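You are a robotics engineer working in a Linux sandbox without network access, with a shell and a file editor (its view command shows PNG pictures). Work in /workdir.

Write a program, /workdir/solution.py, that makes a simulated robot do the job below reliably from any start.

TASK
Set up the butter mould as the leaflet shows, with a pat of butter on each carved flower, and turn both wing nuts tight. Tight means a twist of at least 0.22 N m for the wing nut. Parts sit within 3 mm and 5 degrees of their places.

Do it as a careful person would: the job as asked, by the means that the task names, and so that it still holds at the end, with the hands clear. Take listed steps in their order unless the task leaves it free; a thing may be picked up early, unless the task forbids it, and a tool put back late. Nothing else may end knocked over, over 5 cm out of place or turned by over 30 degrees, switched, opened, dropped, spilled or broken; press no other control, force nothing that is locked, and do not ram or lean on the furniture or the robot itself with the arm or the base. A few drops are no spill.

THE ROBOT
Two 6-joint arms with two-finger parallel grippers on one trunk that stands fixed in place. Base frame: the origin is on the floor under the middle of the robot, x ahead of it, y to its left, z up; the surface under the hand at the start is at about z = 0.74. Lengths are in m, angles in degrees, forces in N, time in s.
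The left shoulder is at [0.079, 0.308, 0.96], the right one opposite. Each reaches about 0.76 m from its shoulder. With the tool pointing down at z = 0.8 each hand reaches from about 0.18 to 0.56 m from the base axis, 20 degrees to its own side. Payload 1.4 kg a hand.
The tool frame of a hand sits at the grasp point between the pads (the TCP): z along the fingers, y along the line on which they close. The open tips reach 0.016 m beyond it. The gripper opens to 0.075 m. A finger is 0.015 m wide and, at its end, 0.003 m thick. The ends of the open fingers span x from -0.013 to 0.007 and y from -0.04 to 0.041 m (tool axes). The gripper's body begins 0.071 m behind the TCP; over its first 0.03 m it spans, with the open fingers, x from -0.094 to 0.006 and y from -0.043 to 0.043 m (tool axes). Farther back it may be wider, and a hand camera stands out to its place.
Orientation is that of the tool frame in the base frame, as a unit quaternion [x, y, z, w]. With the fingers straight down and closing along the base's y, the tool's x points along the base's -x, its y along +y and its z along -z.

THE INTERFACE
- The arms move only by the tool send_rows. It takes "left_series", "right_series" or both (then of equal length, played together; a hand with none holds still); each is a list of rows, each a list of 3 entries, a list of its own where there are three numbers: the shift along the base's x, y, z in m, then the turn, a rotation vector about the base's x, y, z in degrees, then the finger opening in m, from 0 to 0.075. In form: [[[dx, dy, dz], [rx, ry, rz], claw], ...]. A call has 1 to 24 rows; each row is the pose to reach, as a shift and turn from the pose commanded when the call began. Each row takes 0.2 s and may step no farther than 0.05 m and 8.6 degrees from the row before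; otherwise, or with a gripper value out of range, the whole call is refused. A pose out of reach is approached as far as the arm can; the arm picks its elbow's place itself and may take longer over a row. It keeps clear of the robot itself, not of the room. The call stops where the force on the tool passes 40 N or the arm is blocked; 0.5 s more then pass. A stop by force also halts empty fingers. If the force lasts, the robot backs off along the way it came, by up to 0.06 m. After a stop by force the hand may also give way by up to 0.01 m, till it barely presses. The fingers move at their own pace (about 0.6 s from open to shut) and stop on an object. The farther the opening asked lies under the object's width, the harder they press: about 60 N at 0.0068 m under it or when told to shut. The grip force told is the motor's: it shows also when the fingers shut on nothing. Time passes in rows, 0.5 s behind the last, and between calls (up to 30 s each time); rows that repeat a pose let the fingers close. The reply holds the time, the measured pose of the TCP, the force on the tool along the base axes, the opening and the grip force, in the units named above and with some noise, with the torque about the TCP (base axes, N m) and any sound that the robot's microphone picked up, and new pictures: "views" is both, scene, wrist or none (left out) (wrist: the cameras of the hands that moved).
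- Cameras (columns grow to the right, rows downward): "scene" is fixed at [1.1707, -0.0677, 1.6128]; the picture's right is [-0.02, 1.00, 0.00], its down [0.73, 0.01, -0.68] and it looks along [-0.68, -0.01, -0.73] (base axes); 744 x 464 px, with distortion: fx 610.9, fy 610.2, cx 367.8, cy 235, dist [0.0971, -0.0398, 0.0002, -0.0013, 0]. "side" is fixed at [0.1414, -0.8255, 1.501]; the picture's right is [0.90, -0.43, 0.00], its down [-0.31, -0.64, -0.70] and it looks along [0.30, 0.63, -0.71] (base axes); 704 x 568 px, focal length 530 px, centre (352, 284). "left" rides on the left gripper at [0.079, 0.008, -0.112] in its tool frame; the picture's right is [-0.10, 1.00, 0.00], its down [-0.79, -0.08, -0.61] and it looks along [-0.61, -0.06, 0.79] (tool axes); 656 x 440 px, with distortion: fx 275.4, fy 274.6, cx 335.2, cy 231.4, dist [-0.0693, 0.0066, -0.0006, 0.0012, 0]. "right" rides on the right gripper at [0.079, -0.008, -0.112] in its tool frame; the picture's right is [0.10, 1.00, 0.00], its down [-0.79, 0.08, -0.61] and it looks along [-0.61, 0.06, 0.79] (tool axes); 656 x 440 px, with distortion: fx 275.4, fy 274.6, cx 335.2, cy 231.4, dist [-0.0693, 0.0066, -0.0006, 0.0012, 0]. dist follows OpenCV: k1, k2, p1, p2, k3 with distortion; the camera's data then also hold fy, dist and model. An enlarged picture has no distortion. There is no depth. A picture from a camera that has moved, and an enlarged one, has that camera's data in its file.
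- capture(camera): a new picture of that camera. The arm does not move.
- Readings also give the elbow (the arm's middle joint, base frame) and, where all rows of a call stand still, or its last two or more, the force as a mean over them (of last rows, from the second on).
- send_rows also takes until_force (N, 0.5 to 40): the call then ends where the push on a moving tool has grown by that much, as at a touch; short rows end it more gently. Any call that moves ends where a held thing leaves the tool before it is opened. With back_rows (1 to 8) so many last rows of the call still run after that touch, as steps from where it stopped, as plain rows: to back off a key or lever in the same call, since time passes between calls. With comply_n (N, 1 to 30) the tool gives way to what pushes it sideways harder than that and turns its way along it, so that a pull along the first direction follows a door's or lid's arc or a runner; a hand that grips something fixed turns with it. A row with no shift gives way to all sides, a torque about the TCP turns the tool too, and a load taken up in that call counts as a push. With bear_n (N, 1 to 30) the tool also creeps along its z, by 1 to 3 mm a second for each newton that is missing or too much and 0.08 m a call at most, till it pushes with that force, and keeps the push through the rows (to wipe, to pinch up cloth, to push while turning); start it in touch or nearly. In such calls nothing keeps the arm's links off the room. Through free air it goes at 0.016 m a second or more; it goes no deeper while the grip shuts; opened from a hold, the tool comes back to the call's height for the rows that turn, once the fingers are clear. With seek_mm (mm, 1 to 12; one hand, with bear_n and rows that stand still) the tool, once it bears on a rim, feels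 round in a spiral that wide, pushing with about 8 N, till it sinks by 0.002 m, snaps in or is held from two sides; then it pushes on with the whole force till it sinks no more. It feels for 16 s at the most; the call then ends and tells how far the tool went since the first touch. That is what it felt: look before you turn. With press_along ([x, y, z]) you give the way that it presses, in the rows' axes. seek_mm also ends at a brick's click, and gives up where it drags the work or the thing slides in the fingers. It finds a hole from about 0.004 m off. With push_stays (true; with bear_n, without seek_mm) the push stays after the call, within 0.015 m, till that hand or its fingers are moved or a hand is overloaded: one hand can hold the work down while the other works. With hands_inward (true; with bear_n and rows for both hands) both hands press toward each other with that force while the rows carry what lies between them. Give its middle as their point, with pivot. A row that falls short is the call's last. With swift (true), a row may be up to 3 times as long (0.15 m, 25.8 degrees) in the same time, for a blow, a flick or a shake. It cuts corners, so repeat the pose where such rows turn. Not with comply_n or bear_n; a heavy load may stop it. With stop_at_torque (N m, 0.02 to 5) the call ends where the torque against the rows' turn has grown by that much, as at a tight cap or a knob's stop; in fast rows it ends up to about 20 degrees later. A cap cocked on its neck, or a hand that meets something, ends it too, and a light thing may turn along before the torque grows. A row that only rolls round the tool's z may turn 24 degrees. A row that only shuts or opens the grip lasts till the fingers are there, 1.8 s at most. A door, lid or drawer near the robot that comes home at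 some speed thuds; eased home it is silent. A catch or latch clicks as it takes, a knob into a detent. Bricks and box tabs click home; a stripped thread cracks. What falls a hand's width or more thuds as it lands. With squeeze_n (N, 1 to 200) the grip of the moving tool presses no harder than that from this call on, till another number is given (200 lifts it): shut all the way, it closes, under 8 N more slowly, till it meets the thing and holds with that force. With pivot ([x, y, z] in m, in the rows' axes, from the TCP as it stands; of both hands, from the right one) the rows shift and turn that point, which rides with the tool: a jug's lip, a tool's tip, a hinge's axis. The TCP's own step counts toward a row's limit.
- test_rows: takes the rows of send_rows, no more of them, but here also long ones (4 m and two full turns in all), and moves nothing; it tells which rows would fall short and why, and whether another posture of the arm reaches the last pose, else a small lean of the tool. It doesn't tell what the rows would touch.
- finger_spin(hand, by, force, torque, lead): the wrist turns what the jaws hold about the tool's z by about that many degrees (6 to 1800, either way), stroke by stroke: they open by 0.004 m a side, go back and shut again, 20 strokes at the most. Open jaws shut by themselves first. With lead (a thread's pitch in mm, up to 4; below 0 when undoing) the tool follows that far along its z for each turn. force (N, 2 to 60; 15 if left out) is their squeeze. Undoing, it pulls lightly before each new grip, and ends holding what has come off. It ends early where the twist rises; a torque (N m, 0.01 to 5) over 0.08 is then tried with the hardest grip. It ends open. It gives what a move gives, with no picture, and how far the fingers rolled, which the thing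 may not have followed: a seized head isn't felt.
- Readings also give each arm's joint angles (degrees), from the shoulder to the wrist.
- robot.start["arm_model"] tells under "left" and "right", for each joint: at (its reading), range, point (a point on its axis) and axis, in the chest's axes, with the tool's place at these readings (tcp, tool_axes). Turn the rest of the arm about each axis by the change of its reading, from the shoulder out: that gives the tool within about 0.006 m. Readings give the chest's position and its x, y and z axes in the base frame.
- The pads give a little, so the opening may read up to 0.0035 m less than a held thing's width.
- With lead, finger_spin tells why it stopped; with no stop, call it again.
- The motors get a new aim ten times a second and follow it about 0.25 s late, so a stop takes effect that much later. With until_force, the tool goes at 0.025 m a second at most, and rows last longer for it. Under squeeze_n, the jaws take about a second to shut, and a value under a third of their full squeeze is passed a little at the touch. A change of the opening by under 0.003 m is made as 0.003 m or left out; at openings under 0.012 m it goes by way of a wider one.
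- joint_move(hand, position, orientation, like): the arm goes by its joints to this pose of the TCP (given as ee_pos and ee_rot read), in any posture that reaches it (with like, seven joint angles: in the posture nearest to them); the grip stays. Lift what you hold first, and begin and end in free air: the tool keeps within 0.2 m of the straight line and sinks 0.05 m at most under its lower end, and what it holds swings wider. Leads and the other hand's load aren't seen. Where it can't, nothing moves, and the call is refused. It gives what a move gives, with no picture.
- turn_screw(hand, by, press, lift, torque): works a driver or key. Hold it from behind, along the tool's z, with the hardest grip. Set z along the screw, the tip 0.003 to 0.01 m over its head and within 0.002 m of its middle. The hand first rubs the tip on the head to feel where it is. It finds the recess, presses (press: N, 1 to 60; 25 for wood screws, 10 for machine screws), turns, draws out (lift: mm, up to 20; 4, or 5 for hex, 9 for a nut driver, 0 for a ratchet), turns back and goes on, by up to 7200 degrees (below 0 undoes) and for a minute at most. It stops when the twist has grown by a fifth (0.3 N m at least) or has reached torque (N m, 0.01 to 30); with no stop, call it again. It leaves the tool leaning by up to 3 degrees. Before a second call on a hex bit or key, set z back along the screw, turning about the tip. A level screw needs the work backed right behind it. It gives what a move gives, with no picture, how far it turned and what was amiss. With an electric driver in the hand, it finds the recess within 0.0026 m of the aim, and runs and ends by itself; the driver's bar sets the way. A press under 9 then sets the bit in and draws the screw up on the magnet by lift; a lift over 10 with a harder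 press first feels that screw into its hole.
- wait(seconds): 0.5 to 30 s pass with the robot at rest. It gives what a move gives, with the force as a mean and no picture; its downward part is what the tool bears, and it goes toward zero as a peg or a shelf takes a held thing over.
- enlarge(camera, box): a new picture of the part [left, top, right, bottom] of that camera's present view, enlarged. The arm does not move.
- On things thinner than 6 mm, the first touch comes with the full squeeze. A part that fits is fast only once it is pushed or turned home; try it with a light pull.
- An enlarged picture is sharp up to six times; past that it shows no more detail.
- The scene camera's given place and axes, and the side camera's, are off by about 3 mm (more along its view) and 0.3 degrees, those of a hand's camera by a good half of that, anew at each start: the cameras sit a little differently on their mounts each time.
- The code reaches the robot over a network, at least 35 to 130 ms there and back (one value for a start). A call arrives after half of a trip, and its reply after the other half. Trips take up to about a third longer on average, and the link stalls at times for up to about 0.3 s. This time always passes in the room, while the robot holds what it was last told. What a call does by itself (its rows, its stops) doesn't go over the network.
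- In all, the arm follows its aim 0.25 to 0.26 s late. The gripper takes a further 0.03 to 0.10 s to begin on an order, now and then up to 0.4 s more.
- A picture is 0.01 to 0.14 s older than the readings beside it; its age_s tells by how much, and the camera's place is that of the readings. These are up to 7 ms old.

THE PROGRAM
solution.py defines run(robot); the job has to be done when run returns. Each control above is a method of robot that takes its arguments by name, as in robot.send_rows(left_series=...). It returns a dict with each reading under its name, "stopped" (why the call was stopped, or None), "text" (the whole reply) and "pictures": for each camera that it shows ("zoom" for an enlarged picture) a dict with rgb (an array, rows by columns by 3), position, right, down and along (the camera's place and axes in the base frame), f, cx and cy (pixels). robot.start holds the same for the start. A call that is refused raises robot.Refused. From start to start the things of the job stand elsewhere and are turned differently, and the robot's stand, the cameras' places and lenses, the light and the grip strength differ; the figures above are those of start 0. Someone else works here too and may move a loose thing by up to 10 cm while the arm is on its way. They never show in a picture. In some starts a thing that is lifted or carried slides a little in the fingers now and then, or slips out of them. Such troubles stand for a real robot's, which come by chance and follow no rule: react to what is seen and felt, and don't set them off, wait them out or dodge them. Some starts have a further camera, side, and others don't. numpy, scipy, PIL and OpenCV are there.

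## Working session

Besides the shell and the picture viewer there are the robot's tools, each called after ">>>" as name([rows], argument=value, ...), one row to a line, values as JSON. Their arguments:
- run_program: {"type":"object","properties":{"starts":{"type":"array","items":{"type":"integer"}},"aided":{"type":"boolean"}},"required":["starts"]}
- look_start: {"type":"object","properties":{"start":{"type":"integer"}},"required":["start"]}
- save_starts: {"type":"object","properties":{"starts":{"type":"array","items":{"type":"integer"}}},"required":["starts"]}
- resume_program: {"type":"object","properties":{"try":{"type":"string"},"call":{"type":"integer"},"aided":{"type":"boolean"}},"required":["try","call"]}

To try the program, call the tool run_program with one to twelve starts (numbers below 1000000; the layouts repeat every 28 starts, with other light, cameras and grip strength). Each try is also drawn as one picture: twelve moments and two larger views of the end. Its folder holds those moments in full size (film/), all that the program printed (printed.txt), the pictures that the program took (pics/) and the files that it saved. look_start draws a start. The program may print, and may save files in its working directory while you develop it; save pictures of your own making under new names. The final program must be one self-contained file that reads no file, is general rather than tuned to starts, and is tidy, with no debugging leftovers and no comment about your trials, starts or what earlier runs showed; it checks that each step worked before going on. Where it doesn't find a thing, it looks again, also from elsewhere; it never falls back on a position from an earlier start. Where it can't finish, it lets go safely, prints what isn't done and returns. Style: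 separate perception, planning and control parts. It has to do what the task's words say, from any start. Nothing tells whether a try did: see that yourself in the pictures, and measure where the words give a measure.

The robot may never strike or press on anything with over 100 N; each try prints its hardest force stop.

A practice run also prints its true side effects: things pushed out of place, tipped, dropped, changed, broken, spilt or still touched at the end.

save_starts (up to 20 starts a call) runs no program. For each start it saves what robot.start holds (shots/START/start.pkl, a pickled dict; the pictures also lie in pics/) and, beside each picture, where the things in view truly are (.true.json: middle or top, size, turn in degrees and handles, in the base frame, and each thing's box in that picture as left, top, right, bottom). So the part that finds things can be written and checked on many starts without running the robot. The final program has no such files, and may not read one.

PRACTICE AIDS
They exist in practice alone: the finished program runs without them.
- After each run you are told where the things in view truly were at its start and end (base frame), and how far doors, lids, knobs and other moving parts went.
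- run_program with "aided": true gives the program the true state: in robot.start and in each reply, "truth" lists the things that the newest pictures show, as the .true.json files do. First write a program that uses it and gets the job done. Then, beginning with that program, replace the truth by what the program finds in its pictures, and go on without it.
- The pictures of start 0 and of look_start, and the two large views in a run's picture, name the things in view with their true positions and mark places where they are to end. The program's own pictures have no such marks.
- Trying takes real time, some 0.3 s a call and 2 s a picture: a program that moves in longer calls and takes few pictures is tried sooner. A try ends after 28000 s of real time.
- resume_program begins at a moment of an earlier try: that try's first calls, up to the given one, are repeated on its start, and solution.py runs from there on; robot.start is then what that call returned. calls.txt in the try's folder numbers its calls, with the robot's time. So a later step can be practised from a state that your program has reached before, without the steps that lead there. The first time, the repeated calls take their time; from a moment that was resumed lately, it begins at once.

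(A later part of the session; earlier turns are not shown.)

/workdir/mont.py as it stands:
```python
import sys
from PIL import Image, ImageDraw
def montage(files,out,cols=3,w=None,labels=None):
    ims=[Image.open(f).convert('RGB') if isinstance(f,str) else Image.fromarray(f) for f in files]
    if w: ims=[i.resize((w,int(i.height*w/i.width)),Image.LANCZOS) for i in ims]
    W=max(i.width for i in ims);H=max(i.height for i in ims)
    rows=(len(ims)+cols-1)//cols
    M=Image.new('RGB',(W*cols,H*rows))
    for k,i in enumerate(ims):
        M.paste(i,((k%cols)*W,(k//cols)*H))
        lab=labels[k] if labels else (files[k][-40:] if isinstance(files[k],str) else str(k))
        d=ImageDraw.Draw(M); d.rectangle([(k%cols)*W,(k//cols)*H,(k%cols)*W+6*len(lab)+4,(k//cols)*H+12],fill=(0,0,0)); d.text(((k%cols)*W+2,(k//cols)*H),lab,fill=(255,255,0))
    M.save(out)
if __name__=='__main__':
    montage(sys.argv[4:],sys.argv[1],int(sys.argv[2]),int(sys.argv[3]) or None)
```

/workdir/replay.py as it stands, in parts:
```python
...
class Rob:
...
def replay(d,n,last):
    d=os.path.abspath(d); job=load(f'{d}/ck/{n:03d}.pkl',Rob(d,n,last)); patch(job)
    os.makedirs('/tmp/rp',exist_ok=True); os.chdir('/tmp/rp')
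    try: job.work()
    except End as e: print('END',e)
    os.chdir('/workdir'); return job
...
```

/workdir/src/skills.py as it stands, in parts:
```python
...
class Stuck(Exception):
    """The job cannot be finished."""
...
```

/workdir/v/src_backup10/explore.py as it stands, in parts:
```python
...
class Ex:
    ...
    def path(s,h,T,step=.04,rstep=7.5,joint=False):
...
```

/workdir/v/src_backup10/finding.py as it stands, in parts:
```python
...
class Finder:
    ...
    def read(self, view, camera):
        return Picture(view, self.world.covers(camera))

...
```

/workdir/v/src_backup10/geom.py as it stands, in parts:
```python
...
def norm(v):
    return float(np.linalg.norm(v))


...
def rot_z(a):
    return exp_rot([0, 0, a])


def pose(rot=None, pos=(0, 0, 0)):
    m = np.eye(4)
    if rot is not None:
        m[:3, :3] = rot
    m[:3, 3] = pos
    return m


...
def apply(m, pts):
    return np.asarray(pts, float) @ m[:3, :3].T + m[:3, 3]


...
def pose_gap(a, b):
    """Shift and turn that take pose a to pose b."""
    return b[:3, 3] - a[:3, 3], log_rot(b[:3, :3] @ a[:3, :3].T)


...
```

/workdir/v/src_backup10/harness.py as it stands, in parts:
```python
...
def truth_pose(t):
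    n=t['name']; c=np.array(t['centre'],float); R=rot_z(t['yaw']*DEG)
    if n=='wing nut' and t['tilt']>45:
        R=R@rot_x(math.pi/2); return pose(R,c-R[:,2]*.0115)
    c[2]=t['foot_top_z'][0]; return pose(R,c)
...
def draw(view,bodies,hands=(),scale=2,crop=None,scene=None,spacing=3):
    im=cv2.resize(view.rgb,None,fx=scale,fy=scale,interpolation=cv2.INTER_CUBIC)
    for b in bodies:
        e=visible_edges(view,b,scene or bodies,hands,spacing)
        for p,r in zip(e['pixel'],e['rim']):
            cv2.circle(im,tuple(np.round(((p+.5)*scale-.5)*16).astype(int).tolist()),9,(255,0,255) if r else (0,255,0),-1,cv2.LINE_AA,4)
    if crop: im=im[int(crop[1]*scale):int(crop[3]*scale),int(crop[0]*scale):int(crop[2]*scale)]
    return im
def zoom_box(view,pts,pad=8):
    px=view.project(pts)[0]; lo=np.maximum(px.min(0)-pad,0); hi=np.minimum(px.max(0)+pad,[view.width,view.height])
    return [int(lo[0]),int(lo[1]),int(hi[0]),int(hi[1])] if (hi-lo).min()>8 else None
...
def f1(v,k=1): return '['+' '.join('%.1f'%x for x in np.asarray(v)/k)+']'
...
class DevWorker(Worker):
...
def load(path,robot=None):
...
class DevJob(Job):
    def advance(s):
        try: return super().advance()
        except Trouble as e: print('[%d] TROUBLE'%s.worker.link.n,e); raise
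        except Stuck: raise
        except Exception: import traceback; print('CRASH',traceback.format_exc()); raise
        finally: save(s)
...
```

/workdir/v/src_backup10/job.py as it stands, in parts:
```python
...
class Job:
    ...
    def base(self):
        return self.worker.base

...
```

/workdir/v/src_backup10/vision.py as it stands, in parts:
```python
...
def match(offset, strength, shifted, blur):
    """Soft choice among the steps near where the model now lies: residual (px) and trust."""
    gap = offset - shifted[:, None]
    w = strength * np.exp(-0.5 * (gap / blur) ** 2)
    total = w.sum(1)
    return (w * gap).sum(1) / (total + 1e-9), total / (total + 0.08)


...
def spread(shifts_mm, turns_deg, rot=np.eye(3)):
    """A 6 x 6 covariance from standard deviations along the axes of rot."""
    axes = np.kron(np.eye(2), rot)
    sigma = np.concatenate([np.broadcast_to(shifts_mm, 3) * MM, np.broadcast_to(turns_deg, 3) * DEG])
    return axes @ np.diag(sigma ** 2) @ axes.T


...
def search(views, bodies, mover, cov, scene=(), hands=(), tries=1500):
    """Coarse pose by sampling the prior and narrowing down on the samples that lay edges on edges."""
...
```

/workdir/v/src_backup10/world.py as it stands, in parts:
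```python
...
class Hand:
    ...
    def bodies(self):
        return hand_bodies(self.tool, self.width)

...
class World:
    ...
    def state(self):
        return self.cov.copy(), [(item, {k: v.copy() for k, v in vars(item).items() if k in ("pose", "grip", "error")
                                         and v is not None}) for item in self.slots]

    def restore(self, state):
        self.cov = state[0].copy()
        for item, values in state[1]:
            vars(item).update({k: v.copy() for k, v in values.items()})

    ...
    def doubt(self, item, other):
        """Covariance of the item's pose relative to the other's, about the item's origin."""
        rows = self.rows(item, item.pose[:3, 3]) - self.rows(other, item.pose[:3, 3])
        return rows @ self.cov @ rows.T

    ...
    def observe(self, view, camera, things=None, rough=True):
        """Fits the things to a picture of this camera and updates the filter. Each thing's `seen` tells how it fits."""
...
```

```bash
cd /workdir; sed -n '/^def make_base/,/^def make_nut/p' src/shapes.py | head -120; ls runs/076_start72 | head -20; cat runs/076_start72/printed.txt | head
```

```text
def make_base():
    """A slab with two grooves, four pegs, and two threaded studs on collars."""
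    s = Shape("base", (274, 124, 120))
    s.prism(rectangle(137, 62), 2, 24)
    s.block((-137, 137), (-62, 62), (2, 18))
    s.block((-137, 137), (-23.6, 23.6), (18, 24))
    for way in (-1, 1):
        s.block((-137, 137), (way * 34.4, way * 62), (18, 24))
        s.block((way * 98.5, way * 137), (-62, 62), (18, 24))
        s.prism(rectangle(98.5, 5.4, way * 29), 18, 24, ribs=False, inward=True, ends=(0, 1))
        s.rod(way * 118, 8, 24, 97)
        s.rod(way * 118, 3.6, 97, 120, rounding=1, ends=(0, 1))
        for peg in (-20, 20):
            s.rod(way * 39 + peg, 3, 24, 29, rounding=1.5)
    return s.done()


def make_board(name, half, height, slots, half_slot, depth, from_top):
    s = Shape(name, (2 * half, 10, height))
    edge, floor = (height, height - depth) if from_top else (0, depth)
    notched = [(x + way * half_slot, z) for x in slots for way, z in ((-1, edge), (-1, floor), (1, floor), (1, edge))]
    outline = [(-half, edge), *notched, (half, edge), (half, height - edge), (-half, height - edge)]
    s.prism(outline[::-1] if from_top else outline, -5, 5, STANDING, rounding=1.15)
    s.block((-half, half), (-5, 5), (floor, height - edge))
    walls = [-half, *(x + way * half_slot for x in slots for way in (-1, 1)), half]
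    for span in zip(walls[::2], walls[1::2]):
        s.block(span, (-5, 5), (floor, edge))
    return s.done()


def make_butter(squeezed=(1, 1)):
    return make_box("butter pat", 32 * squeezed[0], 22 * squeezed[1], 28, 2).done()


def make_block():
    s = make_box("pressing block", 33, 23, 10.5, 1.4)
    s.rod(0, 10.2, 10.5, 32, rounding=1.4)
    return s.done()


def make_bar():
    s = make_box("press bar", 135, 14, 14, 1.3)
    for way in (-1, 1):
        s.prism(circle(way * 118, 5.5), 0, 14, ribs=False, inward=True)
    return s.done()


def make_nut():
calls.txt
ck
film
film.png
log.txt
ov
pics
printed.txt
rec
solution.py
start.pkl
calls 517 troubles 2 [] The mould is set up and both wing nuts are tight.
```

```bash
cd /workdir; cat > t_off.py <<'E'
import glob,pickle,os,re,numpy as np,math
for d in sorted(glob.glob('runs/0[67]*_start*')):
    if not os.path.exists(d+'/log.txt') or not os.path.exists(d+'/rec'): continue
    L=open(d+'/log.txt').read().split('\n'); cur=None; pend=[]
    for i,l in enumerate(L):
        if '=== move' in l: cur=l if 'butter' in l else None; pend=[]
        if cur and (' down ' in l): pend=l
        m=re.match(r'\[(\d+) .*\] placed',l)
        if m and cur:
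            n=int(m[1]); r=pickle.load(open(f'{d}/rec/{n:03d}.pkl','rb'))[2]; T=r.get('truth') or []
            if not T: continue
            def get(k,rng):
                for j in rng:
                    try: T=pickle.load(open(f'{d}/rec/{j:03d}.pkl','rb'))[2].get('truth') or []
                    except FileNotFoundError: continue
                    x=[t for t in T if t['name']==k]
                    if x: return x
            b=get('mould base',range(n,n-20,-1))[0]; R=np.array([[math.cos(b['yaw']*math.pi/180),math.sin(b['yaw']*math.pi/180)],[-math.sin(b['yaw']*math.pi/180),math.cos(b['yaw']*math.pi/180)]])
            est=np.array(re.search(r'-> \[(.*?)\]',cur)[1].split(),float)/1e3
            p=min(get('butter pat',range(n,n-20,-1)),key=lambda t:np.linalg.norm(np.array(t['centre'])-est))
            o=R@(np.array(p['centre'][:2])-b['centre'][:2])*1e3; o[0]-=39*np.sign(o[0])
            print(d[5:],n,cur.split()[6][0],cur.split()[10],cur.split()[12],'true %5.1f %5.1f  |%.1f| z%.3f'%(*o,np.linalg.norm(o),p['centre'][2]),l.split('placed')[1][:18],'|',pend and pend.split('down')[1][:40], pend and pend.split('off')[1][:16])
E
python t_off.py
```

```text
061_start13 264 r 20 44 true   2.0   3.0  |3.6| z0.790  [-0.4 -1.9 -1.7]  |  [-1.4 -2.3 23.2] [0.4 -0.3 -0.1] entry   [0.0 0.0 0.0] T
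061_start13 278 r 30 44 true  -1.0   0.0  |1.0| z0.790  [0.2 0.5 0.5] [-0 |  [1.6 -0.5 24.2] [-0.3 -0.3 0.2] entry 0  [0.0 0.0 0.0] T
061_start18 235 r 20 44 true   1.0   1.7  |2.0| z0.790  [-0.6 -0.0 -1.3]  |  [-0.6 1.4 21.5] [0.4 -0.3 0.2] entry 0   [0.0 0.0 0.0] T
061_start18 251 r 30 44 true   0.0  -2.7  |2.7| z0.805  [-0.4 0.0 -1.1] [ |  [6.1 0.8 29.4] [-0.5 4.1 0.5] entry 0 c  [0.0 0.0 0.0] T
061_start19 258 r 10 44 true  -1.8  -0.1  |1.8| z0.790  [-1.0 0.0 -1.5] [ |  [0.9 0.0 22.9] [-0.1 -0.3 0.1] entry 0   [0.0 0.0 0.0] T
061_start19 276 r 20 64 true  -0.7  -1.3  |1.4| z0.790  [-0.0 0.4 0.8] [- |  [1.0 0.1 24.6] [0.2 -0.1 -0.3] entry 0   [-0.2 -2.2 0.1]
061_start4 212 l 10 44 true   2.1   0.1  |2.1| z0.790  [-1.1 0.0 -1.7] [ |  [0.9 -1.0 23.6] [-0.4 -0.1 0.1] entry 0  [0.0 0.0 0.0] T
061_start4 227 l 10 44 true   6.0   1.3  |6.2| z0.808  [-0.2 -0.3 -0.2]  |  [0.9 -1.3 27.2] [-0.3 6.3 -0.2] entry 0  [0.0 0.0 0.0] T
062_start29 207 r 20 44 true   2.2  -1.7  |2.8| z0.790  [0.9 -0.0 -1.9] [ |  [-0.9 -2.2 23.0] [-0.2 -0.4 0.4] entry   [0.0 0.0 0.0] T
062_start29 224 r 40 64 true  -1.2   1.6  |2.0| z0.790  [0.0 -0.8 -1.5] [ |  [0.9 -0.1 23.0] [0.1 -0.2 0.0] entry 0   [0.0 0.0 0.0] T
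062_start30 194 r 10 44 true  -2.5   2.0  |3.2| z0.790  [-1.0 1.2 -1.8] [ |  [1.0 1.5 23.1] [0.2 0.0 0.1] entry 0 cm  [0.0 0.0 0.0] T
062_start30 213 r 20 44 true   0.4  -1.2  |1.3| z0.790  [0.0 -1.7 -0.6] [ |  [-0.7 -0.5 23.1] [0.5 -0.1 0.0] entry 0  [0.0 0.0 0.0] T
062_start40 181 r 10 44 true  -1.8  -0.6  |1.9| z0.790  [-1.3 -0.2 -1.2]  |  [-1.4 0.9 22.8] [0.0 0.4 0.0] entry 0 c  [0.0 0.0 0.0] T
062_start40 198 r 40 64 true   2.8   0.9  |2.9| z0.790  [-1.9 -0.8 -0.5]  |  [-0.3 0.6 25.6] [-0.0 0.3 0.0] entry 0   [0.0 0.0 0.0] T
062_start43 251 r 10 44 true   2.1   0.1  |2.1| z0.790  [-1.0 0.2 -1.7] [ |  [1.5 -0.3 23.1] [-0.2 -0.0 0.4] entry 0  [0.0 0.0 0.0] T
062_start43 269 r 20 44 true   0.9  -0.3  |0.9| z0.790  [-0.4 0.9 -0.6] [ |  [-0.6 0.6 23.5] [0.1 -0.1 -0.4] entry 0  [0.0 0.0 0.0] T
063_start19 225 r 10 44 true   1.4   0.7  |1.5| z0.790  [-0.0 -0.0 0.0] [ |  [0.8 -0.6 21.1] [0.0 -0.0 0.3] entry 0   [0.0 0.0 0.0] T
063_start19 242 r 20 64 true  -1.0  -2.9  |3.1| z0.790  [1.1 1.1 -2.0] [- |  [2.2 0.2 22.0] [0.0 -0.2 -0.3] entry 0   [0.0 0.0 0.0] T
063_start34 244 r 20 44 true   2.0   1.0  |2.2| z0.790  [-0.0 -1.3 -0.0]  |  [-1.1 -0.3 22.8] [0.1 -0.1 -0.0] entry   [0.0 0.0 0.0] T
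063_start34 263 r 30 44 true  -2.0   0.0  |2.0| z0.790  [1.1 -0.0 -1.9] [ |  [-0.5 2.3 24.3] [0.3 0.0 0.1] entry 0 c  [0.0 0.0 0.0] T
063_start36 208 r 10 44 true   0.9   1.7  |1.9| z0.790  [0.3 1.4 -0.7] [- |  [2.1 1.7 23.5] [0.2 -0.3 0.1] entry 0 c  [0.0 0.0 0.0] T
063_start36 232 r 20 44 true  -1.9  -1.7  |2.6| z0.790  [-2.2 -2.1 -0.7]  |  [-2.1 1.7 24.5] [0.3 0.5 0.0] entry 0 c  [-2.2 1.1 -0.1]
064_start31 187 r 10 44 true   2.0  -1.4  |2.4| z0.790  [-0.0 -0.0 -0.0]  |  [-0.7 -1.1 20.6] [0.1 -0.4 -0.1] entry   [0.0 0.0 0.0] T
064_start31 204 r 20 44 true   3.1   2.3  |3.8| z0.790  [-2.2 -2.3 -0.5]  |  [1.2 1.4 22.1] [0.0 0.2 0.3] entry 0 cm  [0.0 0.0 0.0] T
064_start35 285 r -10 44 true  -2.0   2.0  |2.8| z0.790  [-1.2 2.0 0.3] [- |  [2.3 -0.6 22.7] [0.0 0.4 0.0] entry 0 c  [0.0 0.0 0.0] T
064_start38 229 r 10 44 true   1.0  -1.7  |2.0| z0.790  [-0.5 1.6 -1.0] [ |  [0.4 0.2 22.8] [0.1 -0.1 -0.1] entry 0   [0.5 0.3 -0.1] 
066_start42 202 r 10 44 true   2.0  -0.1  |2.1| z0.790  [1.7 -0.7 -1.0] [ |  [0.3 -1.3 21.7] [-0.4 -0.1 0.1] entry 0  [0.0 0.0 0.0] T
066_start63 238 r 10 44 true   2.0  -2.0  |2.8| z0.790  [-1.9 1.8 -0.5] [ |  [-0.5 -0.4 24.4] [0.1 -0.3 0.0] entry 0  [0.7 0.2 -0.0] 
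066_start63 255 r 30 44 true  -1.0  -1.0  |1.4| z0.790  [0.4 1.6 -0.2] [0 |  [0.7 -0.9 22.6] [-0.1 -1.6 0.2] entry 0  [0.0 0.0 0.0] T
066_start65 198 r 10 44 true  -0.0  -1.4  |1.4| z0.790  [0.0 1.1 -0.6] [- |  [-0.9 0.1 21.9] [0.0 0.4 0.0] entry 0 c  [0.0 0.0 0.0] T
066_start65 247 r 20 64 true  -0.1  -1.6  |1.6| z0.790  [0.4 0.5 -0.5] [- |  [2.7 -1.3 25.2] [0.8 -0.7 0.7] entry 0   [0.0 0.0 0.0] T
066_start66 232 r 10 44 true   3.0  -2.0  |3.6| z0.790  [-1.9 1.2 -0.8] [ |  [0.0 -0.1 21.8] [0.2 -0.3 -0.2] entry 0  [0.0 0.0 0.0] T
066_start66 265 r 20 64 true   2.0   2.0  |2.8| z0.790  [0.2 -1.4 -3.4] [ |  [-1.0 2.0 25.0] [-2.9 0.5 -1.2] entry 0  [0.0 0.0 0.0] T
075_start59 187 r 10 44 true   2.0  -0.4  |2.1| z0.790  [-2.0 0.5 -0.0] [ |  [-0.9 -0.4 23.0] [0.3 -0.3 -0.1] entry   [0.0 0.0 0.0] T
075_start59 203 r 20 44 true   2.0   0.3  |2.0| z0.790  [-2.1 0.4 -0.2] [ |  [-0.6 -0.5 24.0] [-0.1 -0.2 -0.0] entry  [0.0 0.0 0.0] T
075_start68 186 r 10 44 true  -1.8   1.8  |2.6| z0.790  [-1.2 1.4 -0.9] [ |  [-0.7 1.9 21.7] [0.2 0.2 0.1] entry 0 c  [0.0 0.0 0.0] T
075_start68 212 r 40 64 true  -1.3  -1.8  |2.3| z0.790  [-0.0 0.2 0.6] [0 |  [2.1 0.6 23.8] [0.1 0.0 0.2] entry 0 cm  [0.0 0.0 0.0] T
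075_start69 238 r 20 44 true  -1.9   1.7  |2.6| z0.790  [0.4 -0.0 1.0] [0 |  [1.8 0.2 23.6] [0.7 -4.6 2.0] entry 0 c  [0.0 0.0 0.0] T
075_start69 255 r 30 44 true   0.1   2.4  |2.4| z0.790  [0.1 -2.2 -0.2] [ |  [-0.3 0.7 20.2] [0.4 -0.1 0.0] entry 0   [0.0 0.0 0.0] T
075_start89 185 r 10 44 true  -1.0  -1.3  |1.7| z0.790  [0.4 1.3 -1.2] [- |  [0.1 0.8 24.7] [0.0 0.4 -0.4] entry 0 c  [0.0 0.0 0.0] T
075_start89 201 r 20 44 true   1.0  -2.7  |2.9| z0.790  [-0.7 2.1 -0.5] [ |  [0.2 -0.2 22.5] [-0.3 0.4 0.1] entry 0   [0.0 0.0 0.0] T
076_start57 213 r 20 44 true   1.6  -0.1  |1.6| z0.790  [1.2 -0.3 -1.1] [ |  [-0.7 0.4 23.4] [0.0 -0.4 0.2] entry 0   [0.0 0.0 0.0] T
076_start57 230 r 30 44 true   0.4  -0.3  |0.5| z0.790  [0.5 -0.2 -0.5] [ |  [0.6 -0.0 24.3] [0.0 -0.2 0.3] entry 0   [0.0 0.0 0.0] T
076_start58 216 r 10 44 true   2.1  -2.6  |3.3| z0.790  [0.4 -1.9 -0.4] [ |  [2.1 0.4 22.1] [-0.3 -0.3 0.2] entry 0   [0.0 0.0 0.0] T
076_start58 232 r 20 44 true  -0.7  -2.3  |2.5| z0.790  [-0.8 -1.6 -0.7]  |  [-0.2 0.9 22.1] [0.3 -0.2 0.4] entry 0   [0.0 0.0 0.0] T
076_start72 190 r 10 44 true   3.0   0.5  |3.1| z0.790  [-2.6 -1.9 -0.7]  |  [0.6 0.3 22.2] [0.1 -0.0 0.3] entry 0 c  [0.0 0.0 0.0] T
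076_start72 222 r 20 44 true   3.0   1.3  |3.3| z0.790  [-1.8 -1.1 -0.9]  |  [-0.3 -0.5 23.6] [-0.1 -0.3 0.0] entry   [1.5 -1.3 0.4] 
076_start73 355 r 10 44 true  -1.2  -2.9  |3.1| z0.790  [-1.0 -1.6 -0.9]  |  [0.1 0.5 20.5] [0.2 -0.9 0.5] entry 0 c  [0.0 0.0 0.0] T
076_start73 372 r 20 44 true  -1.9   1.1  |2.2| z0.790  [-0.7 1.6 -0.7] [ |  [-1.1 -0.1 22.0] [0.3 0.2 0.2] entry 0   [0.0 0.0 0.0] T
```

```bash
cd /workdir; cat > t_off2.py <<'E'
import glob,pickle,os,re,numpy as np,math
from scipy.spatial.transform import Rotation
np.set_printoptions(precision=1,suppress=True,linewidth=200,sign=' ')
rows=[]
for d in sorted(glob.glob('runs/0[67]*_start*')):
    if not os.path.exists(d+'/log.txt') or not os.path.exists(d+'/rec'): continue
    L=open(d+'/log.txt').read().split('\n'); cur=None; pend=None
    def rec(j): return pickle.load(open(f'{d}/rec/{j:03d}.pkl','rb'))
    def get(k,rng):
        for j in rng:
            try: T=rec(j)[2].get('truth') or []
            except FileNotFoundError: continue
            x=[t for t in T if t['name']==k]
            if x: return x
    for i,l in enumerate(L):
        if '=== move' in l: cur=l if 'butter' in l else None; pend=None
        if cur and (' down ' in l): pend=int(re.match(r'\[(\d+)',l)[1])
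        m=re.match(r'\[(\d+) .*\] placed',l)
        if m and cur and pend:
            n=int(m[1]); h='left' if ' left ' in cur else 'right'
            if not rec(n)[2].get('truth'): continue
            b=get('mould base',range(n,n-20,-1))[0]; a=math.radians(b['yaw']); ax=np.array([math.cos(a),math.sin(a)])
            est=np.array(re.search(r'-> \[(.*?)\]',cur)[1].split(),float)/1e3
            seat=min((np.array(b['centre'][:2])+s*.039*ax for s in(-1,1)),key=lambda p:np.linalg.norm(p-est[:2]))
            r=rec(pend+1)[2]; R=Rotation.from_quat(r[h+'_ee_rot']).as_matrix()
            axes=[ax,-ax,ax[::-1]*[-1,1],ax[::-1]*[1,-1]]
            y=max(axes,key=lambda v:v@R[:2,1]); x=max(axes,key=lambda v:v@(R[:2,0]+0*R[:2,2]))
            out=[]
            for rng in (range(pend,pend-5,-1),range(pend+1,pend-5,-1),range(n,n-9,-1)):
                p=min(get('butter pat',rng),key=lambda t:np.linalg.norm(np.array(t['centre'])-est))
                o=(np.array(p['centre'][:2])-seat)*1e3; out.append([o@x,o@y,p['centre'][2]*1e3-790,p['tilt']])
            rows.append(out); print(d[5:].ljust(12),n,cur.split()[6][0],cur.split()[10].rjust(3),cur.split()[12],*np.array(out))
rows=np.array(rows); ok=rows[:,2,2]<2
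print(rows[ok].mean(0),rows[ok].std(0))
E
python t_off2.py
```

```text
061_start13  264 r  20 44 [ 2. -3. 24.  1.] [ 2. -3.  0.  0.] [ 2. -3.  0.  0.]
061_start13  278 r  30 44 [ 0. -1. 24.  2.] [-1. -0.  0.  0.] [-1. -0.  0.  0.]
061_start18  235 r  20 44 [  1.    1.3  22.    2. ] [ 1.  -1.7  0.   0. ] [ 1.  -1.7  0.   0. ]
061_start18  251 r  30 44 [  7.    0.6  36.    5. ] [  0.    2.7  15.   33. ] [  0.    2.7  15.   33. ]
061_start19  258 r  10 44 [-0.4  0.3 24.   2. ] [ 1.8 -0.1  0.   0. ] [ 1.8 -0.1  0.   0. ]
061_start19  276 r  20 64 [ 1.  -1.1 25.   3. ] [-1.3 -0.7  0.   0. ] [-1.3 -0.7  0.   0. ]
061_start4   212 l  10 44 [-0.8 -1.3 25.   1. ] [ 2.1 -0.1  0.   0. ] [ 2.1 -0.1  0.   0. ]
061_start4   227 l  10 44 [ 2.  -0.6 32.  10. ] [ 6.  -1.3 18.  41. ] [ 6.  -1.3 18.  41. ]
062_start29  207 r  20 44 [-0.8  1.3 24.   1. ] [ 2.2  1.7  0.   0. ] [ 2.2  1.7  0.   0. ]
062_start29  224 r  40 64 [  0.4   1.4  23.    2. ] [-1.6  1.2  0.   0. ] [-1.6  1.2  0.   0. ]
062_start30  194 r  10 44 [-0.6  1.3 24.   1. ] [ 2.5  2.   0.   0. ] [ 2.5  2.   0.   0. ]
062_start30  213 r  20 44 [  0.8   0.7  24.    2. ] [-0.7 -3.2  0.   0. ] [-0.4 -1.2  0.   0. ]
062_start40  181 r  10 44 [  1.2   0.6  24.    2. ] [ 1.8 -0.6  0.   0. ] [ 1.8 -0.6  0.   0. ]
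062_start40  198 r  40 64 [-0.9  0.2 25.   2. ] [ 0.9  2.8  0.   0. ] [ 0.9  2.8  0.   0. ]
062_start43  251 r  10 44 [-0.9 -0.3 25.   1. ] [ 2.1 -0.1  0.   0. ] [ 2.1 -0.1  0.   0. ]
062_start43  269 r  20 44 [  1.9   0.4  23.    2. ] [ 0.9  0.3  0.   0. ] [ 0.9  0.3  0.   0. ]
063_start19  225 r  10 44 [-0.7 -1.2 22.   2. ] [-1.4  0.7  0.   0. ] [-1.4  0.7  0.   0. ]
063_start19  242 r  20 64 [ 0.3 -1.1 22.   3. ] [-2.9 -1.   0.   0. ] [-2.9 -1.   0.   0. ]
063_start34  244 r  20 44 [  2.   0.  24.   1.] [ 2. -1.  0.  0.] [ 2. -1.  0.  0.]
063_start34  263 r  30 44 [  1.   3.  24.   1.] [-2. -0.  0.  0.] [-2. -0.  0.  0.]
063_start36  208 r  10 44 [-0.9  2.7 26.   2. ] [-0.9  1.7  0.   0. ] [-0.9  1.7  0.   0. ]
063_start36  232 r  20 44 [  3.1   2.3  25.    1. ] [ 1.9 -1.7  0.   0. ] [ 1.9 -1.7  0.   0. ]
064_start31  187 r  10 44 [ 1.  -0.6 22.   1. ] [ 2.   1.4  0.   0. ] [ 2.   1.4  0.   0. ]
064_start31  204 r  20 44 [-1.1  1.6 23.   1. ] [ 3.1 -2.3  0.   0. ] [ 3.1 -2.3  0.   0. ]
064_start35  285 r -10 44 [  2.   0.  23.   1.] [-2. -2.  0.  0.] [-2. -2.  0.  0.]
064_start38  229 r  10 44 [-1.  -0.3 23.   1. ] [ 1.   1.7  0.   0. ] [ 1.   1.7  0.   0. ]
066_start42  202 r  10 44 [-0.  1. 22.  1.] [ 2.   0.1  0.   0. ] [ 2.   0.1  0.   0. ]
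066_start63  238 r  10 44 [  1.   0.  25.   2.] [ 2.  2.  0.  0.] [ 2.  2.  0.  0.]
066_start63  255 r  30 44 [ 1. -1. 23.  1.] [-1.  1.  0.  0.] [-1.  1.  0.  0.]
066_start65  198 r  10 44 [ 1.  -0.6 23.   2. ] [-0.   1.4  0.   0. ] [-0.   1.4  0.   0. ]
066_start65  247 r  20 64 [-2.4  0.9 25.   3. ] [ 1.6  0.1  0.   0. ] [ 1.6  0.1  0.   0. ]
066_start66  232 r  10 44 [-0.  1. 23.  1.] [ 3.  2.  0.  0.] [ 3.  2.  0.  0.]
066_start66  265 r  20 64 [ 5. -1. 27.  6.] [-2. -3.  0.  0.] [-2. -2.  0.  0.]
075_start59  187 r  10 44 [  0.    0.4  23.    1. ] [ 2.   0.4  0.   0. ] [ 2.   0.4  0.   0. ]
075_start59  203 r  20 44 [-0.  -0.4 24.   1. ] [ 2.  -0.3  0.   0. ] [ 2.  -0.3  0.   0. ]
075_start68  186 r  10 44 [  0.9   2.1  23.    2. ] [ 1.8  1.8  0.   0. ] [ 1.8  1.8  0.   0. ]
075_start68  212 r  40 64 [-0.9 -1.7 24.   2. ] [-1.8 -1.3  0.   0. ] [-1.8 -1.3  0.   0. ]
075_start69  238 r  20 44 [ 0.  -0.6 24.   2. ] [-1.9 -1.7  0.   0. ] [-1.9 -1.7  0.   0. ]
075_start69  255 r  30 44 [ 2.  -0.3 20.   2. ] [ 0.1 -2.4  0.   0. ] [ 0.1 -2.4  0.   0. ]
075_start89  185 r  10 44 [ 0.  -1.3 25.   1. ] [ 1.  -1.3  0.   0. ] [ 1.  -1.3  0.   0. ]
075_start89  201 r  20 44 [  1.    0.3  24.    1. ] [-1.  -2.7  0.   0. ] [-1.  -2.7  0.   0. ]
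076_start57  213 r  20 44 [-0.4 -0.3 25.   2. ] [ 1.6  0.1  0.   0. ] [ 1.6  0.1  0.   0. ]
076_start57  230 r  30 44 [  0.4   0.3  24.    1. ] [ 0.4  0.3  0.   0. ] [ 0.4  0.3  0.   0. ]
076_start58  216 r  10 44 [-1.9  0.4 23.   1. ] [-2.1 -2.6  0.   0. ] [-2.1 -2.6  0.   0. ]
076_start58  232 r  20 44 [-0.   0.7 23.   1. ] [ 0.7 -2.3  0.   0. ] [ 0.7 -2.3  0.   0. ]
076_start72  190 r  10 44 [  0.    0.4  23.    1. ] [ 3.  -0.5  0.   0. ] [ 3.  -0.5  0.   0. ]
076_start72  222 r  20 44 [  1.    0.7  24.    1. ] [ 3.  -1.3  0.   0. ] [ 3.  -1.3  0.   0. ]
076_start73  355 r  10 44 [  1.    0.1  22.    1. ] [ 1.2 -2.9  0.   0. ] [ 1.2 -2.9  0.   0. ]
076_start73  372 r  20 44 [ 2.  -0.9 23.   2. ] [ 1.9  1.1  0.   0. ] [ 1.9  1.1  0.   0. ]
[[ 0.4  0.2 23.7  1.6]
 [ 0.7 -0.3  0.   0. ]
 [ 0.7 -0.3  0.   0. ]] [[ 1.3  1.2  1.2  0.9]
 [ 1.7  1.6  0.   0. ]
 [ 1.7  1.5  0.   0. ]]
```

```bash
cd /workdir; cat > t_off3.py <<'E'
from replay import *
import skills,glob,re,io,contextlib
J=[None]; OUT=[]
old=DevWorker.note
def truth(d,n,k):
    for j in range(n,n-25,-1):
        T=pickle.load(open(f'{d}/rec/{j:03d}.pkl','rb'))[2].get('truth') or []
        x=[t for t in T if t['name']==k]
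        if x: return x
def note(s,what,*a):
    if what=='glance': s.lastglance=(a[0],s.world.cameras.get(a[2]) or s.lastglance[1],s.link.n)
    if what=='placed' and a[0].kind=='butter pat':
        t,place=a; d=J[1]; n=s.link.n; arm=s.arms[J[0].move.hand]
        b=truth(d,n,'mould base')[0]; p=min(truth(d,n,'butter pat'),key=lambda u:norm(np.array(u['centre'])-t.centre))
        B=truth_pose(b); B=min(B,B@pose(rot_z(math.pi)),key=lambda m:norm(pose_gap(m,s.base.pose)[1]))
        loc=inv(s.base.pose)@place; tr=apply(inv(B@loc),np.array(p['centre']))[:2]
        e0=(inv(place)@t.pose)[:3,3]; st=s.world.state(); res=[]
        for usecam in (0,1):
            s.world.restore(st)
            s.world.put(t,s.base.pose@loc,spread((2,2,.2),(.3,.3,1.5)),s.base)
            if usecam: s.world.observe(s.lastglance[0],s.lastglance[1],[t,s.base]); q=t.seen
            s.world.observe(arm.view,arm.hand,[t,s.base]); res.append((inv(s.base.pose@loc)@t.pose)[:2,3])
        sd=np.sqrt(np.diag(s.world.doubt(t,s.base))[:2])
        OUT.append((d[-11:],n,f1(tr,MM),'old',f1(e0,MM),'hand',f1(res[0],MM),'%.2f/%d'%t.seen,'both',f1(res[1],MM),s.lastglance[1].name,'%.2f/%d'%q,f1(sd,MM))); ERR.append([e0[:2]-tr,res[0]-tr,res[1]-tr])
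        os.makedirs('/workdir/v/pat',exist_ok=True); im=draw(arm.view,[t],arm.hand.bodies(),scene=s.world.things,scale=4,crop=zoom_box(arm.view,apply(t.pose,t.shape.corners),30)); cv2.imwrite('/workdir/v/pat/%s_%d.jpg'%(d[-11:],n),im[...,::-1])
        raise Stuck('done')
ERR=[]
DevWorker.note=note
for d in sorted(glob.glob('/workdir/runs/07[56]_*')):
    for l in open(d+'/log.txt'):
        m=re.match(r'\[(\d+) .*=== move butter.*True',l)
        if m:
            n=int(m[1]); job=load(f'{d}/ck/{n:03d}.pkl',Rob(d,n,n+40)); J[:]=[job,d]; os.chdir('/tmp/rp')
            with contextlib.redirect_stdout(io.StringIO()):
                try: Job.advance(job)
                except Exception as e: why=e
            print(*OUT.pop() if OUT else (d,n,why))
print(np.sqrt((np.array(ERR)**2).mean(0))/MM)
E
time python t_off3.py
```

```text
075_start59 187 [-2.0 0.4] old [-2.0 0.5 -0.0] hand [-0.0 0.7] 1.00/42 both [-1.8 0.4] side 0.84/32 [0.2 0.3]
075_start59 203 [-2.0 -0.3] old [-2.1 0.4 -0.2] hand [-2.4 0.3] 1.00/42 both [-2.1 0.4] side 0.97/36 [0.2 0.3]
075_start68 186 [-1.8 1.8] old [-1.2 1.4 -0.9] hand [-2.1 2.3] 1.00/41 both [-2.1 2.3] scene 0.79/55 [0.2 0.4]
075_start68 212 [1.3 1.8] old [-0.0 0.2 0.6] hand [1.6 -0.0] 0.98/43 both [1.6 -0.0] scene 0.00/0 [1.9 0.7]
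075_start69 238 [1.9 -1.7] old [0.4 -0.0 1.0] hand [-0.0 -1.8] 0.98/41 both [-0.0 -1.8] side 0.46/76 [0.3 2.0]
075_start69 255 [-0.1 -2.4] old [0.1 -2.2 -0.2] hand [-0.1 -2.4] 1.00/40 both [-0.1 -2.4] scene 0.97/68 [0.2 0.2]
/workdir/runs/075_start89 159 175: wanted send_rows, was enlarge
075_start89 201 [-1.0 2.7] old [-0.7 2.1 -0.5] hand [0.0 2.5] 1.00/42 both [-0.3 2.6] scene 0.98/58 [0.2 0.4]
076_start57 213 [1.6 -0.1] old [1.2 -0.3 -1.1] hand [2.3 -0.3] 0.99/40 both [1.3 0.9] scene 0.79/69 [0.2 0.3]
076_start57 230 [0.4 -0.3] old [0.5 -0.2 -0.5] hand [1.1 -0.7] 1.00/39 both [0.9 -0.7] side 0.99/63 [0.2 0.2]
076_start58 216 [2.1 -2.6] old [0.4 -1.9 -0.4] hand [0.4 -0.0] 1.00/25 both [1.4 -2.5] scene 0.98/80 [0.2 0.2]
076_start58 232 [-0.7 -2.3] old [-0.8 -1.6 -0.7] hand [-1.5 -2.3] 1.00/42 both [-1.4 -2.4] scene 0.98/58 [0.2 0.4]
076_start72 190 [-3.0 -0.5] old [-2.6 -1.9 -0.7] hand [-0.0 -0.0] 0.00/0 both [-0.0 -0.0] side 0.11/50 [2.0 2.0]
/workdir/runs/076_start72 190 the part has left the fingers
076_start72 222 [-3.0 -1.3] old [-1.8 -1.1 -0.9] hand [-2.7 -2.0] 0.99/41 both [-2.8 -1.9] scene 0.96/45 [0.2 0.4]
076_start73 355 [-1.2 -2.9] old [-1.0 -1.6 -0.9] hand [-1.6 -2.4] 1.00/43 both [-1.6 -2.6] scene 0.88/87 [0.2 0.4]
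076_start73 372 [-1.9 1.1] old [-0.7 1.6 -0.7] hand [-1.3 2.0] 1.00/40 both [-1.3 2.0] scene 0.56/63 [0.3 0.4]
[[0.8 0.9]
 [1.2 0.9]
 [1.  0.7]]
real	1m23.020s
user	1m22.080s
sys	0m0.557s
```

```bash
cd /workdir; python mont.py v/m.png 4 450 v/pat/*.jpg
```

```text
(no output)
```

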